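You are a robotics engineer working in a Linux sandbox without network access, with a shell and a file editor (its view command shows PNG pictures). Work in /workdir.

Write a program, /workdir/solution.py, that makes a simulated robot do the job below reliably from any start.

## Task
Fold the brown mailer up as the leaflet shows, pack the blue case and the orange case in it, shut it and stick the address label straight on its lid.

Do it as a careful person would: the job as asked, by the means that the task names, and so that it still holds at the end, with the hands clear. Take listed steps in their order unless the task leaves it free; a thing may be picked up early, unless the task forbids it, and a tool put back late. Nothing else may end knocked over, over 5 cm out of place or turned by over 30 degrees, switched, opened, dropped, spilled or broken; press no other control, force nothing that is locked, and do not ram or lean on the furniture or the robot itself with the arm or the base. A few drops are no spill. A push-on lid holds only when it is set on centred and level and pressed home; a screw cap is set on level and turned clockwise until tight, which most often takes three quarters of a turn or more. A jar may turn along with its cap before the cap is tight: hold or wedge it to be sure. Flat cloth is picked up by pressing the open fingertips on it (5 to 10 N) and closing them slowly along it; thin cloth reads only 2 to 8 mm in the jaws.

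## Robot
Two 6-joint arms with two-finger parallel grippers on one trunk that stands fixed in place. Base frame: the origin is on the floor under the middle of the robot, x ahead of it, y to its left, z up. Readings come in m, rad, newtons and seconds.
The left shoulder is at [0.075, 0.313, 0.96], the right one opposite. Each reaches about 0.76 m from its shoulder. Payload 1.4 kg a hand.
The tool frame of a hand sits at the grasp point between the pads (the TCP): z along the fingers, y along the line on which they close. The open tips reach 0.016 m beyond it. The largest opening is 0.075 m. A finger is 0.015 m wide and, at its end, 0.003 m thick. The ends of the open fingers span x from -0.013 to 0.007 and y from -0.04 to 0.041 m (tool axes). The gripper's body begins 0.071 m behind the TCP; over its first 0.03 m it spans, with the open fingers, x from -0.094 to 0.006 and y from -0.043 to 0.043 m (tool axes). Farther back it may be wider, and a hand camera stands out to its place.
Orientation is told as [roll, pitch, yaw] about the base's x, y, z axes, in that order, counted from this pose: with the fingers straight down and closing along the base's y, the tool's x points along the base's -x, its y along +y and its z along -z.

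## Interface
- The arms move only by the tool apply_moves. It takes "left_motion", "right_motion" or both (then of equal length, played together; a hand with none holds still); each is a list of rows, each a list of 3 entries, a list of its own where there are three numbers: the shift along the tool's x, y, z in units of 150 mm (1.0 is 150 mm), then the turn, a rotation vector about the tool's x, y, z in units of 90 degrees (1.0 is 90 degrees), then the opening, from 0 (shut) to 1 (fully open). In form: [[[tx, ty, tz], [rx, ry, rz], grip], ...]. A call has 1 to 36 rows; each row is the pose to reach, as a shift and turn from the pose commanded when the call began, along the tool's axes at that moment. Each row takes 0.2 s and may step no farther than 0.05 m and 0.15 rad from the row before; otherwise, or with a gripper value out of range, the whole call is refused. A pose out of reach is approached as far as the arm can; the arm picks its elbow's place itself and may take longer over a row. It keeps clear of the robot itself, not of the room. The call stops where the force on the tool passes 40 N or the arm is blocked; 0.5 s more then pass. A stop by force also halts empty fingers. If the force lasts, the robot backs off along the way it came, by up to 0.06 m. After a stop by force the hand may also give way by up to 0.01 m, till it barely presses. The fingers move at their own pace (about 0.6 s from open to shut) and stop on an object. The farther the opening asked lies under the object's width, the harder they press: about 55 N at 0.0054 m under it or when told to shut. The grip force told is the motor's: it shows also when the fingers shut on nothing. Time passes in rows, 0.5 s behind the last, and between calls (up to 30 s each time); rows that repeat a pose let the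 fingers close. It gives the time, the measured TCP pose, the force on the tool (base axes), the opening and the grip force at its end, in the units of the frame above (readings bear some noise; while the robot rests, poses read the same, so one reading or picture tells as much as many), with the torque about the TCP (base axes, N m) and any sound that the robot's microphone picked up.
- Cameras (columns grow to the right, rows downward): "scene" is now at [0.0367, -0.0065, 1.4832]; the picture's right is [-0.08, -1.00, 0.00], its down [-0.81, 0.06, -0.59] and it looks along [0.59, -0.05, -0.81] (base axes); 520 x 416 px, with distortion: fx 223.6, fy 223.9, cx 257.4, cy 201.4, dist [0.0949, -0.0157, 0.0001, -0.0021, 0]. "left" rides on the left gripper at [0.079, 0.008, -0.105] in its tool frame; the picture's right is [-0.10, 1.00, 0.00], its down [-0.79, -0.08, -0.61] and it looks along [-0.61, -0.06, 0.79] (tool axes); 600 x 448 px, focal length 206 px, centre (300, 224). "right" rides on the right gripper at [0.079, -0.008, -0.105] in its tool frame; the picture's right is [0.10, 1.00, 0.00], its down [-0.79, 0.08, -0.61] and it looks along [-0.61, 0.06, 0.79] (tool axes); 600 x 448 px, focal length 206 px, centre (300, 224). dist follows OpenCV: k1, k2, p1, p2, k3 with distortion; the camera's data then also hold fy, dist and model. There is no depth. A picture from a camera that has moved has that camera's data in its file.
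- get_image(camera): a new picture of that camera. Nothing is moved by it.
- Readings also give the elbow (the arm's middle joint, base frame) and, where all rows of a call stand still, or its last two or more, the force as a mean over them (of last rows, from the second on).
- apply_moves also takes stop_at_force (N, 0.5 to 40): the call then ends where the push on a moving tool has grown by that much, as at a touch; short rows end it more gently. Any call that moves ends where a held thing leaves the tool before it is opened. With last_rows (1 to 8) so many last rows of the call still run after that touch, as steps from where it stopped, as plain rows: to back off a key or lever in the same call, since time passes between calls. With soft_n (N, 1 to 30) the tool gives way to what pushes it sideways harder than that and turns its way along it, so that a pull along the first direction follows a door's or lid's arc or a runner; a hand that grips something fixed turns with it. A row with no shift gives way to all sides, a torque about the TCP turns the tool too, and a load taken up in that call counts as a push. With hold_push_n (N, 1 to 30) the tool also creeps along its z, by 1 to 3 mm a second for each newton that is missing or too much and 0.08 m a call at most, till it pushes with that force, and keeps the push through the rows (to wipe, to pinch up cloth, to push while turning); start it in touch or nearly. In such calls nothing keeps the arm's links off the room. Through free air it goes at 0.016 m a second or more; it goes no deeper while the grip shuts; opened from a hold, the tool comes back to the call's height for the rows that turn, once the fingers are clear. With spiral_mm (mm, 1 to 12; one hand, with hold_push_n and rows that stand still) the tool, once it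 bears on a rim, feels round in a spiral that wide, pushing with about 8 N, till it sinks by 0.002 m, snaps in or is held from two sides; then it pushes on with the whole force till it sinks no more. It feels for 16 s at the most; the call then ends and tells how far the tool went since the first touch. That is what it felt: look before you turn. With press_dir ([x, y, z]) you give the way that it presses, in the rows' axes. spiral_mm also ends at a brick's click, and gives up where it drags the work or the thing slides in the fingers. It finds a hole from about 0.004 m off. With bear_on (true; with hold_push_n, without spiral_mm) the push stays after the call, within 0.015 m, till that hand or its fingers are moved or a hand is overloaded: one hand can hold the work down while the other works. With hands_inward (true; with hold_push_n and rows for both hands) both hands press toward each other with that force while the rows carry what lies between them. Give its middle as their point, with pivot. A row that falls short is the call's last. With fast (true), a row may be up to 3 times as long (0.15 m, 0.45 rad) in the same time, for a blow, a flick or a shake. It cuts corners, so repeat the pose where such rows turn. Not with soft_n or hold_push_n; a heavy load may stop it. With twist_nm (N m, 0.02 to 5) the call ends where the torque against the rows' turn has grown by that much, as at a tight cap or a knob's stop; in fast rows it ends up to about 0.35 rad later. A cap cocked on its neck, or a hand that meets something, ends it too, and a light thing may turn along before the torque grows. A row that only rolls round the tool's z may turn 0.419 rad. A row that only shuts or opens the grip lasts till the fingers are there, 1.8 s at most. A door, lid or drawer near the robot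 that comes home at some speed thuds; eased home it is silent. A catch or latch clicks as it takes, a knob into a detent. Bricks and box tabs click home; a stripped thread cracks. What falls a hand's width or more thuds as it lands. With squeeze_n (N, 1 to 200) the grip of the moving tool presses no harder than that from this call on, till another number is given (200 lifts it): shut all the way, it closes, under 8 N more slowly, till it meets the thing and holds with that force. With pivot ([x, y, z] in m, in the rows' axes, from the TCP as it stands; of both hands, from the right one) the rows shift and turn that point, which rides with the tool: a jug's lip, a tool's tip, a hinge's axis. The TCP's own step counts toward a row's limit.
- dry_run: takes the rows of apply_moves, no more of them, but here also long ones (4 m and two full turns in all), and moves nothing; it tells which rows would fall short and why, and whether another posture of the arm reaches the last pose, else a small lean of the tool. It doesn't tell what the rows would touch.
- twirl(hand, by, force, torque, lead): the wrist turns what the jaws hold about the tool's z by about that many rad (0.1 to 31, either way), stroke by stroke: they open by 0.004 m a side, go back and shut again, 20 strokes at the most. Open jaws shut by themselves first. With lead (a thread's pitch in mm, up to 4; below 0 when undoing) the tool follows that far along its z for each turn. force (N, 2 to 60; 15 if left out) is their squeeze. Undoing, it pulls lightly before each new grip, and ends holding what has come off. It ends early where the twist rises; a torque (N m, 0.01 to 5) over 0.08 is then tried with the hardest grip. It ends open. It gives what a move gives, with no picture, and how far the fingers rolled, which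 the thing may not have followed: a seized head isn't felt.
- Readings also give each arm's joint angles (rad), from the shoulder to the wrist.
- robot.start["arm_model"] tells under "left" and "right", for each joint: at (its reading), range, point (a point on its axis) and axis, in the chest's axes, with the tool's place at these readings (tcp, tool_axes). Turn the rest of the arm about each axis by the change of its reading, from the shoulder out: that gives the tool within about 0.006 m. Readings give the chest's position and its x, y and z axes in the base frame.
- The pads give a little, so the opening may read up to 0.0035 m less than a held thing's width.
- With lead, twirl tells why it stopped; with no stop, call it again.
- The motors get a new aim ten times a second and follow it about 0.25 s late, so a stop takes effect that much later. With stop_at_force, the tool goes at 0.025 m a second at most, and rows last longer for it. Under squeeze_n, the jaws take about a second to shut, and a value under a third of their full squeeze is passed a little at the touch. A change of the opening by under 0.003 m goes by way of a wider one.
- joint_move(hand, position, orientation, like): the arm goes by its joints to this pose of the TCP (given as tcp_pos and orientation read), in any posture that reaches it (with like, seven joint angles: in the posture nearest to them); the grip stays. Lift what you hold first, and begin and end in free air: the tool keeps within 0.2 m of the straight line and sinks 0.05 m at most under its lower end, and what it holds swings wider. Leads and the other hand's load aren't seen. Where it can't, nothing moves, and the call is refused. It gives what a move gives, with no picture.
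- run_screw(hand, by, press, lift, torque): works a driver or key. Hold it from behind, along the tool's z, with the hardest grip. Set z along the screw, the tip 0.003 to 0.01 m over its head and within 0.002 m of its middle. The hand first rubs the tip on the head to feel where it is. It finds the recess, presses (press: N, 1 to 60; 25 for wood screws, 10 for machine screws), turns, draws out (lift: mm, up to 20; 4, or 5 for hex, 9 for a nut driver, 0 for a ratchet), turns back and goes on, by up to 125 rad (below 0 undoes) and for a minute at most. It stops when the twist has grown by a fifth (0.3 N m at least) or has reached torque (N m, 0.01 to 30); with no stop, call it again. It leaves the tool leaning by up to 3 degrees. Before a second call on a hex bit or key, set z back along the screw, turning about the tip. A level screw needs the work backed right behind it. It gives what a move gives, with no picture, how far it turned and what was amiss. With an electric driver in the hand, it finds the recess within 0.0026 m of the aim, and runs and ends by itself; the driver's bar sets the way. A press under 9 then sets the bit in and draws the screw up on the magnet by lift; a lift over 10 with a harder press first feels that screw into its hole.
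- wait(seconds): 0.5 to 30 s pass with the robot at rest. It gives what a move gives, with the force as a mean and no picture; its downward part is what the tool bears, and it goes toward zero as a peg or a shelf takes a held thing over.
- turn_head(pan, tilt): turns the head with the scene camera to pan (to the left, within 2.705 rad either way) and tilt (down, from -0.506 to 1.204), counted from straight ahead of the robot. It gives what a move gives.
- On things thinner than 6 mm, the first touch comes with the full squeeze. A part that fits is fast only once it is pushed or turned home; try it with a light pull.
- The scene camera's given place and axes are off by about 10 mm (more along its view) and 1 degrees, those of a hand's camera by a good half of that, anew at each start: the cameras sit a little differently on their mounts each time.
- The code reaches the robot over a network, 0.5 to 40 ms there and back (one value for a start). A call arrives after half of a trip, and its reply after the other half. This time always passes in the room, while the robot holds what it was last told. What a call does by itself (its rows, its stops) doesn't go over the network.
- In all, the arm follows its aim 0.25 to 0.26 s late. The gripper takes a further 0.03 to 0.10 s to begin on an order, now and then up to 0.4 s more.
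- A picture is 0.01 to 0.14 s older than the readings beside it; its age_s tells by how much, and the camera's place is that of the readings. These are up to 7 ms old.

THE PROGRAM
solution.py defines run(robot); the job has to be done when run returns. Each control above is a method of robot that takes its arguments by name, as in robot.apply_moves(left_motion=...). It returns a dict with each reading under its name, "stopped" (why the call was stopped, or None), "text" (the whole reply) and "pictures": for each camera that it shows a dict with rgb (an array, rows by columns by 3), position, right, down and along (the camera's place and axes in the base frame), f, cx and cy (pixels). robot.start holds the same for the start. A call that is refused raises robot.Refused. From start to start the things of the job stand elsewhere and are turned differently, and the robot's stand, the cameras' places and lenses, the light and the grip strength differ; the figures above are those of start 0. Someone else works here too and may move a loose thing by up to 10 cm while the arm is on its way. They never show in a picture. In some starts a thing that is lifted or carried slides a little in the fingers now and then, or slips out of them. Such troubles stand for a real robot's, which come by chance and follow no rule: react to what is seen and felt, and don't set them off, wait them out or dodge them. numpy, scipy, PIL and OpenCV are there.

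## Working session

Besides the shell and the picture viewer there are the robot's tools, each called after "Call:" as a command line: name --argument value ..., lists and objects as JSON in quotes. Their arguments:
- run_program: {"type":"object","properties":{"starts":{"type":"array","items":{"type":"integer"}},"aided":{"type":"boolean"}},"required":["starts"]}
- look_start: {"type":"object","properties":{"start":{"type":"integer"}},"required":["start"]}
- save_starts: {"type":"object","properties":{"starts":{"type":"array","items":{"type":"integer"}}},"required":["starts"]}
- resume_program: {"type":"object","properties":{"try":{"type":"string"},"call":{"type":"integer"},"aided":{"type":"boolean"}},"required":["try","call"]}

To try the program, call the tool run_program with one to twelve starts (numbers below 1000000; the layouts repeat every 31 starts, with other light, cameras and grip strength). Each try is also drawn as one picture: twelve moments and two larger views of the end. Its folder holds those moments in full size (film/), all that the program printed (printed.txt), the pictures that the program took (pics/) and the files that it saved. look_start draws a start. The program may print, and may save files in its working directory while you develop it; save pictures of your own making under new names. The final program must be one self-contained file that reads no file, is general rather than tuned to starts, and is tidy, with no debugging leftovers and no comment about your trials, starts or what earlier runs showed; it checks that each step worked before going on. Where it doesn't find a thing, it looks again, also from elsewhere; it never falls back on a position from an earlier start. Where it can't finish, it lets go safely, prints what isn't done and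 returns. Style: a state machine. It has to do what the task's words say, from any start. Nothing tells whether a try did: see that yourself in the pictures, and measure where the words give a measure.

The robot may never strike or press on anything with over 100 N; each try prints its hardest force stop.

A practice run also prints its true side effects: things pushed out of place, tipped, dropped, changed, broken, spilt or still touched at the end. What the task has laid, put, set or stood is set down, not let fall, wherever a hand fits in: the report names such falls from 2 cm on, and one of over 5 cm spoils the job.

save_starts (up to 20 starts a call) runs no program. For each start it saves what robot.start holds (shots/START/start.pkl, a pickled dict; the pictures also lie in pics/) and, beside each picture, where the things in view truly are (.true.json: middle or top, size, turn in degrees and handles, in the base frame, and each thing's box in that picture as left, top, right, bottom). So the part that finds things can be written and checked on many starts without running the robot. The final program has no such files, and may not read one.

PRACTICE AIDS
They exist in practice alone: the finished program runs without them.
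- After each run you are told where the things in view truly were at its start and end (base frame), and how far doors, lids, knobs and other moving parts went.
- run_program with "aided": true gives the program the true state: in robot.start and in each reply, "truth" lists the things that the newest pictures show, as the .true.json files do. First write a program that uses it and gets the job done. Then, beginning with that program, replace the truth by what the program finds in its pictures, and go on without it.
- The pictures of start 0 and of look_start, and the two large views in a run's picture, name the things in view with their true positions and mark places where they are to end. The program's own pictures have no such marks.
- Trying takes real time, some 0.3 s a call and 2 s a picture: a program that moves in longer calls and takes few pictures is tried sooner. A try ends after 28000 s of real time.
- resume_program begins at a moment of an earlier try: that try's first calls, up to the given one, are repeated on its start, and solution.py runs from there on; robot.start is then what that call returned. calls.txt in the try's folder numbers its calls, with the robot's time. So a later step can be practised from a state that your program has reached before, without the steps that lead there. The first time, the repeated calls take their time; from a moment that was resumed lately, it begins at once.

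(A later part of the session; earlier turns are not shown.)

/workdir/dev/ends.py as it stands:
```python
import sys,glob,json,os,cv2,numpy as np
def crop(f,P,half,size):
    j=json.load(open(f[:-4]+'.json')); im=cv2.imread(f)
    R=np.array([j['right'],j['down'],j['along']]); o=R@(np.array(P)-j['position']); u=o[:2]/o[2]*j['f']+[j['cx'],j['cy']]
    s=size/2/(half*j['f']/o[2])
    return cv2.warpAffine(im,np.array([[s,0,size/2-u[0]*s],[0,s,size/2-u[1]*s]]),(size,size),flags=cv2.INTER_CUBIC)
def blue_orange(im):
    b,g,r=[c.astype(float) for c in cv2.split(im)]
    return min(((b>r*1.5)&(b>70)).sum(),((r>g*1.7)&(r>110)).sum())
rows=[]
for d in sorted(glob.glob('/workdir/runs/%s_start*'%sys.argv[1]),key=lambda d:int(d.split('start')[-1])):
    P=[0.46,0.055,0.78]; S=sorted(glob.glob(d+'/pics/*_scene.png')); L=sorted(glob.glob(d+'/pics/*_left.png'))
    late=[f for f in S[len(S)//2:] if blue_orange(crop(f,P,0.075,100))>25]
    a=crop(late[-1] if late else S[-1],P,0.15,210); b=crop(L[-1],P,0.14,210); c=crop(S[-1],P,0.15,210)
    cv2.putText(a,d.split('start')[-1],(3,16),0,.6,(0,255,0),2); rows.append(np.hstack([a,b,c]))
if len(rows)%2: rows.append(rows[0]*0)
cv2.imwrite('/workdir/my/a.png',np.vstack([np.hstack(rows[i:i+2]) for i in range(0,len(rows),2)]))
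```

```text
truly, at the start (base frame, m): brown mailer middle [0.347, 0.094, 0.741], turned -76.0 degrees; blue case middle [0.533, 0.29, 0.748], turned -140.0 degrees; brown mailer inside top [0.351, 0.095, 0.743], turned -76.0 degrees; orange case middle [0.498, 0.432, 0.748], turned 89.0 degrees; address label middle [0.5, -0.164, 0.815], turned -118.0 degrees; brown mailer right front ear middle [0.298, -0.022, 0.741], turned to -0.0 degrees (shut 90.0, open 0.0); brown mailer front wall middle [0.273, 0.076, 0.741], turned to 0.0 degrees (shut 90.0, open 0.0); brown mailer right outer wall middle [0.374, -0.013, 0.741], turned to -0.0 degrees (shut 90.0, open 0.0); brown mailer right wall top middle [0.381, -0.043, 0.741], turned to -0.0 degrees (shut 90.0, open 0.0); brown mailer right inner wall middle [0.389, -0.072, 0.741], turned to -0.0 degrees (shut 90.0, open 0.0); brown mailer left inner wall middle [0.306, 0.261, 0.741], turned to -0.0 degrees (shut 90.0, open 0.0); brown mailer left wall top middle [0.313, 0.232, 0.741], turned to -0.0 degrees (shut 90.0, open 0.0); brown mailer left outer wall middle [0.321, 0.202, 0.741], turned to -0.0 degrees (shut 90.0, open 0.0); brown mailer left front ear middle [0.25, 0.175, 0.741], turned to -0.0 degrees (shut 90.0, open 0.0); brown mailer left back ear middle [0.396, 0.211, 0.741], turned to 0.0 degrees (shut 90.0, open 0.0); brown mailer right back ear middle [0.445, 0.014, 0.741], turned to 0.0 degrees (shut 90.0, open 0.0)
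truly, at the end (base frame, m): brown mailer middle [0.465, 0.058, 0.741], turned -81.0 degrees; address label middle [0.471, 0.041, 0.796], turned -81.0 degrees; yellow lead middle [0.313, 0.612, 0.743]; green knurled adaptor middle [0.46, -0.575, 0.767], turned -90.0 degrees; green lead middle [0.397, 0.612, 0.743]; brown mailer left wall top middle [0.452, 0.137, 0.797], turned to 80.6 degrees (shut 90.0, open 0.0); brown mailer left front ear middle [0.421, 0.132, 0.77], turned to 89.8 degrees (shut 90.0, open 0.0); brown mailer left outer wall middle [0.452, 0.14, 0.769], turned to 89.6 degrees (shut 90.0, open 0.0); brown mailer left inner wall middle [0.453, 0.133, 0.771], turned to 98.6 degrees (shut 90.0, open 0.0); yellow knurled adaptor middle [0.58, -0.575, 0.767], turned -90.0 degrees; fittings board middle [0.55, -0.605, 0.748], turned -90.0 degrees; label feeder middle [0.542, -0.186, 0.777], turned -118.0 degrees; yellow plug middle [0.336, 0.738, 0.747], turned 1.0 degrees; green plug middle [0.374, 0.738, 0.747], turned 177.0 degrees; green plug middle [0.42, 0.738, 0.747], turned 1.0 degrees; brown mailer lid middle [0.466, 0.058, 0.794], turned to 91.4 degrees (shut 90.0, open 0.0)
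truly, parts that move: brown mailer right front ear turns from 90 (shut) to 0 (open) degrees: -0 at the start, -0.5 to 160.7 on the way, 89.8 at the end; brown mailer front wall turns from 90 (shut) to 0 (open) degrees: 0 at the start, -3.4 to 86.4 on the way, 81.4 at the end; brown mailer right outer wall turns from 90 (shut) to 0 (open) degrees: -0 at the start, -1.7 to 91.6 on the way, 89.6 at the end; brown mailer right wall top turns from 90 (shut) to 0 (open) degrees: -0 at the start, -0.1 to 86.4 on the way, 79.2 at the end; brown mailer right inner wall turns from 90 (shut) to 0 (open) degrees: -0 at the start, -0 to 110.8 on the way, 99.9 at the end; brown mailer left inner wall turns from 90 (shut) to 0 (open) degrees: -0 at the start, -3.2 to 110 on the way, 98.6 at the end; brown mailer left wall top turns from 90 (shut) to 0 (open) degrees: -0 at the start, -2.5 to 91.5 on the way, 80.6 at the end; brown mailer left outer wall turns from 90 (shut) to 0 (open) degrees: -0 at the start, -0 to 90.5 on the way, 89.6 at the end

start 149: the program ran to its end; ended at 844 s after 462 calls; force stops 1, the hardest at 40 N; side effects: none; picture: runs/131_start149/film.png
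truly, at the start (base frame, m): brown mailer middle [0.373, 0.093, 0.741], turned -112.0 degrees; blue case middle [0.389, 0.398, 0.748], turned -147.0 degrees; brown mailer inside top [0.376, 0.092, 0.743], turned -112.0 degrees; orange case middle [0.494, 0.328, 0.748], turned 147.0 degrees; address label middle [0.347, -0.169, 0.815], turned -100.0 degrees; brown mailer right front ear middle [0.264, 0.028, 0.741], turned to -0.0 degrees (shut 90.0, open 0.0); brown mailer right wall top middle [0.319, -0.038, 0.741], turned to -0.0 degrees (shut 90.0, open 0.0); brown mailer right inner wall middle [0.308, -0.066, 0.741], turned to -0.0 degrees (shut 90.0, open 0.0); brown mailer right outer wall middle [0.331, -0.01, 0.741], turned to -0.0 degrees (shut 90.0, open 0.0); brown mailer right back ear middle [0.404, -0.029, 0.741], turned to 0.0 degrees (shut 90.0, open 0.0); brown mailer front wall middle [0.302, 0.122, 0.741], turned to 0.0 degrees (shut 90.0, open 0.0); label feeder middle [0.394, -0.178, 0.777], turned -100.0 degrees; brown mailer left front ear middle [0.341, 0.215, 0.741], turned to -0.0 degrees (shut 90.0, open 0.0); brown mailer left inner wall middle [0.437, 0.252, 0.741], turned to -0.0 degrees (shut 90.0, open 0.0); brown mailer left wall top middle [0.426, 0.224, 0.741], turned to -0.0 degrees (shut 90.0, open 0.0); brown mailer back wall middle [0.444, 0.064, 0.741], turned to -0.0 degrees (shut 90.0, open 0.0)
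truly, at the end (base frame, m): brown mailer middle [0.433, 0.057, 0.741], turned -81.0 degrees; address label middle [0.437, 0.039, 0.796], turned -81.0 degrees; yellow lead middle [0.313, 0.612, 0.743]; green knurled adaptor middle [0.46, -0.575, 0.767], turned -90.0 degrees; green lead middle [0.397, 0.612, 0.743]; label feeder middle [0.394, -0.178, 0.777], turned -100.0 degrees; brown mailer left wall top middle [0.42, 0.136, 0.797], turned to 83.8 degrees (shut 90.0, open 0.0); brown mailer left front ear middle [0.389, 0.131, 0.77], turned to 89.8 degrees (shut 90.0, open 0.0); brown mailer left outer wall middle [0.42, 0.139, 0.769], turned to 89.5 degrees (shut 90.0, open 0.0); brown mailer left inner wall middle [0.421, 0.132, 0.771], turned to 95.4 degrees (shut 90.0, open 0.0); yellow knurled adaptor middle [0.58, -0.575, 0.767], turned -90.0 degrees; fittings board middle [0.55, -0.605, 0.748], turned -90.0 degrees; green plug middle [0.374, 0.738, 0.747], turned 178.0 degrees; green plug middle [0.42, 0.738, 0.747], turned 1.0 degrees; brown mailer lid middle [0.433, 0.057, 0.794], turned to 91.4 degrees (shut 90.0, open 0.0); brown mailer front wall middle [0.38, 0.048, 0.768], turned to 81.8 degrees (shut 90.0, open 0.0)
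truly, parts that move: brown mailer right front ear turns from 90 (shut) to 0 (open) degrees: -0 at the start, -0 to 154.2 on the way, 89.6 at the end; brown mailer right wall top turns from 90 (shut) to 0 (open) degrees: -0 at the start, -0 to 87 on the way, 79.5 at the end; brown mailer right inner wall turns from 90 (shut) to 0 (open) degrees: -0 at the start, -0 to 109.6 on the way, 99.6 at the end; brown mailer right outer wall turns from 90 (shut) to 0 (open) degrees: -0 at the start, -1.6 to 90.9 on the way, 89.6 at the end; brown mailer right back ear turns from 90 (shut) to 0 (open) degrees: 0 at the start, -5.4 to 152.1 on the way, 89.4 at the end; brown mailer front wall turns from 90 (shut) to 0 (open) degrees: 0 at the start, -3.8 to 88.3 on the way, 81.8 at the end; brown mailer left front ear turns from 90 (shut) to 0 (open) degrees: -0 at the start, -1 to 158.8 on the way, 89.8 at the end; brown mailer left inner wall turns from 90 (shut) to 0 (open) degrees: -0 at the start, -2.4 to 109.4 on the way, 95.4 at the end

start 150: the program ran to its end; ended at 833 s after 446 calls; force stops 0; side effects: none; picture: runs/131_start150/film.png
truly, at the start (base frame, m): brown mailer middle [0.34, 0.022, 0.741], turned -70.0 degrees; blue case middle [0.593, 0.284, 0.748], turned 173.0 degrees; brown mailer inside top [0.343, 0.023, 0.743], turned -70.0 degrees; orange case middle [0.457, 0.29, 0.748], turned 161.0 degrees; address label middle [0.514, -0.293, 0.815], turned -75.0 degrees; brown mailer front wall middle [0.268, -0.005, 0.741], turned to 0.0 degrees (shut 90.0, open 0.0); yellow lead middle [0.313, 0.512, 0.743]; yellow plug middle [0.29, 0.638, 0.747], turned 5.0 degrees; brown mailer right front ear middle [0.303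, -0.099, 0.741], turned to -0.0 degrees (shut 90.0, open 0.0); yellow plug middle [0.336, 0.638, 0.747], turned 1.0 degrees; green plug middle [0.374, 0.638, 0.747], turned 177.0 degrees; green lead middle [0.397, 0.512, 0.743]; brown mailer right outer wall middle [0.378, -0.083, 0.741], turned to -0.0 degrees (shut 90.0, open 0.0); brown mailer left front ear middle [0.234, 0.091, 0.741], turned to -0.0 degrees (shut 90.0, open 0.0); green plug middle [0.42, 0.638, 0.747], turned 1.0 degrees; brown mailer right wall top middle [0.388, -0.112, 0.741], turned to -0.0 degrees (shut 90.0, open 0.0)
truly, at the end (base frame, m): brown mailer middle [0.452, 0.061, 0.741], turned -83.0 degrees; address label middle [0.456, 0.043, 0.796], turned -84.0 degrees; yellow lead middle [0.313, 0.512, 0.743]; green lead middle [0.397, 0.512, 0.743]; yellow plug middle [0.29, 0.638, 0.747], turned 5.0 degrees; yellow plug middle [0.336, 0.638, 0.747], turned 1.0 degrees; green plug middle [0.374, 0.638, 0.747], turned 177.0 degrees; green plug middle [0.42, 0.638, 0.747], turned 1.0 degrees; label feeder middle [0.56, -0.28, 0.777], turned -75.0 degrees; brown mailer left wall top middle [0.443, 0.14, 0.797], turned to 81.5 degrees (shut 90.0, open 0.0); green knurled adaptor middle [0.46, -0.675, 0.767], turned -90.0 degrees; brown mailer left front ear middle [0.411, 0.136, 0.77], turned to 89.8 degrees (shut 90.0, open 0.0); brown mailer left outer wall middle [0.442, 0.143, 0.769], turned to 89.5 degrees (shut 90.0, open 0.0); brown mailer left inner wall middle [0.443, 0.136, 0.771], turned to 97.7 degrees (shut 90.0, open 0.0); yellow knurled adaptor middle [0.58, -0.675, 0.767], turned -90.0 degrees; brown mailer lid middle [0.453, 0.061, 0.794], turned to 91.4 degrees (shut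 90.0, open 0.0)
truly, parts that move: brown mailer front wall turns from 90 (shut) to 0 (open) degrees: 0 at the start, -4.1 to 87 on the way, 81.5 at the end; brown mailer right front ear turns from 90 (shut) to 0 (open) degrees: -0 at the start, -0 to 158.1 on the way, 89.8 at the end; brown mailer right outer wall turns from 90 (shut) to 0 (open) degrees: -0 at the start, -1.5 to 91.2 on the way, 89.6 at the end; brown mailer left front ear turns from 90 (shut) to 0 (open) degrees: -0 at the start, -0.9 to 155.6 on the way, 89.8 at the end; brown mailer right wall top turns from 90 (shut) to 0 (open) degrees: -0 at the start, -0.1 to 85.5 on the way, 80.3 at the end; brown mailer right inner wall turns from 90 (shut) to 0 (open) degrees: -0 at the start, -0 to 111.6 on the way, 98.8 at the end; brown mailer left inner wall turns from 90 (shut) to 0 (open) degrees: -0 at the start, -1.9 to 110.3 on the way, 97.7 at the end; brown mailer left wall top turns from 90 (shut) to 0 (open) degrees: -0 at the start, -1.7 to 91.9 on the way, 81.5 at the end
```

```bash
cd /workdir; cat runs/131_*/printed.txt | wc -c; cmp solution.py final_0502.py && echo same; python3 dev/ends.py 131; python3 - <<'E'
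import glob,os
for d in sorted(glob.glob('/workdir/runs/131_start*')):
    T={int(l.split()[0]):float(l.split()[1]) for l in open(d+'/calls.txt') if l[0].isdigit()}
    L=[int(os.path.basename(f)[:3]) for f in sorted(glob.glob(d+'/pics/*_left.png'))][12:]
    print(d[-3:],[int(T[n]) for n in L if n in T and 500<T[n]<740])
E
```

```text
0
same
110 [600, 620]
140 [587, 609, 620]
141 [611, 631]
142 [550, 569]
143 [586, 609, 611, 613, 623]
144 [558, 578]
145 [596, 616]
146 [583, 604]
147 [624, 644]
148 [541, 560]
149 [585, 606]
150 [551, 571, 575, 582, 594]
```

View /workdir/my/a.png

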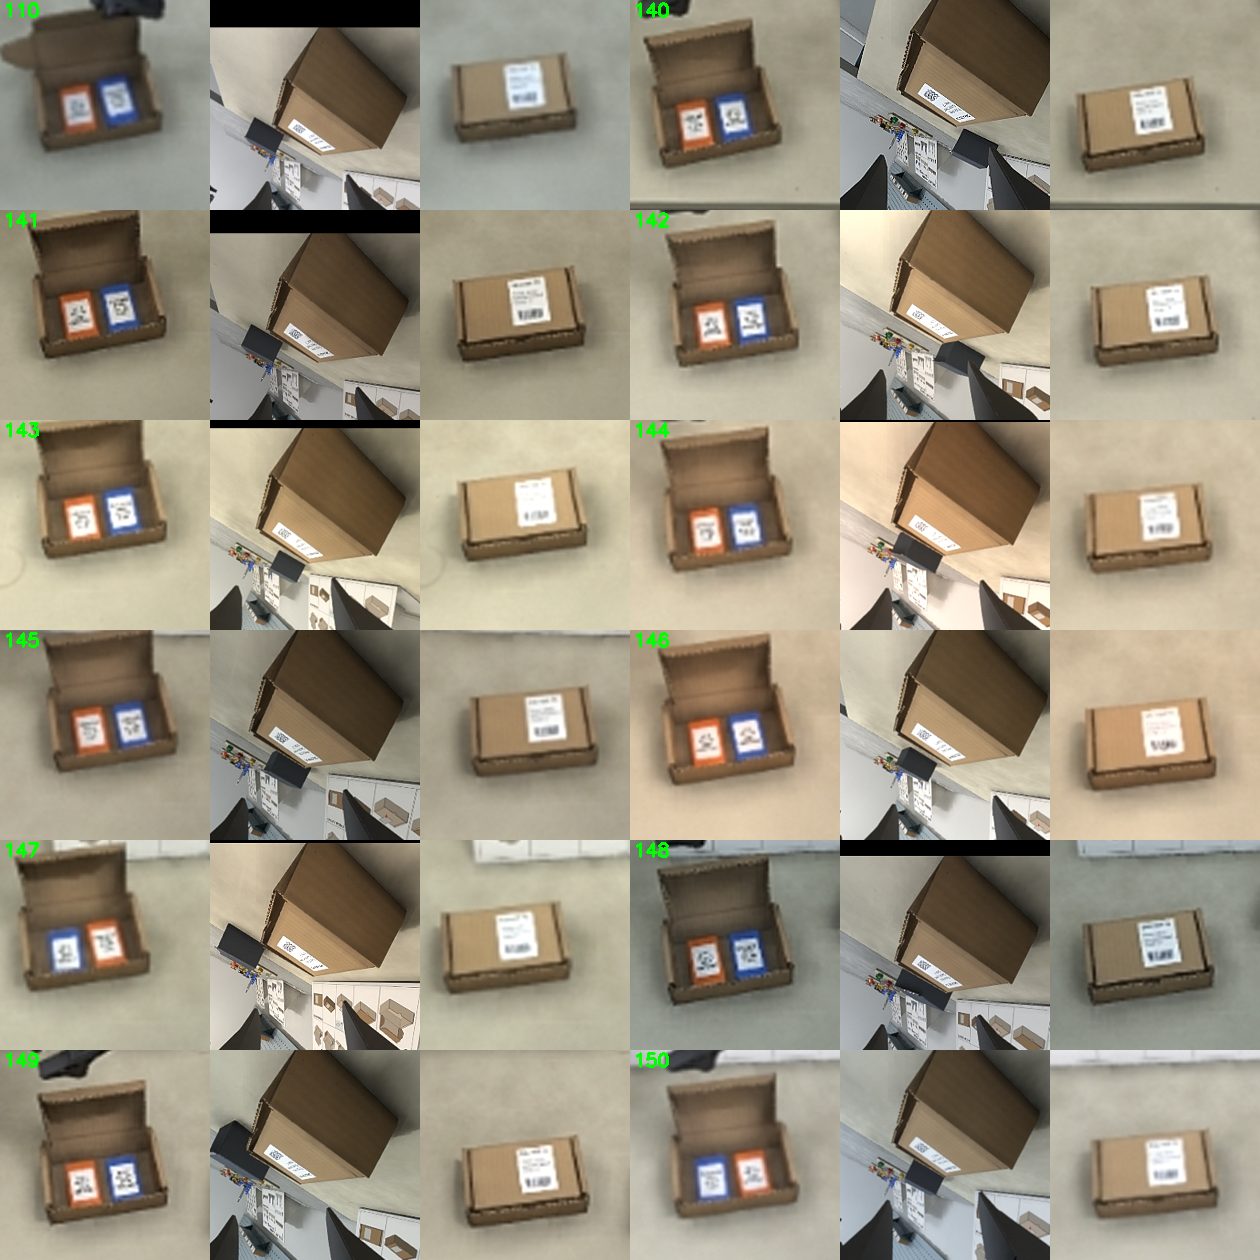

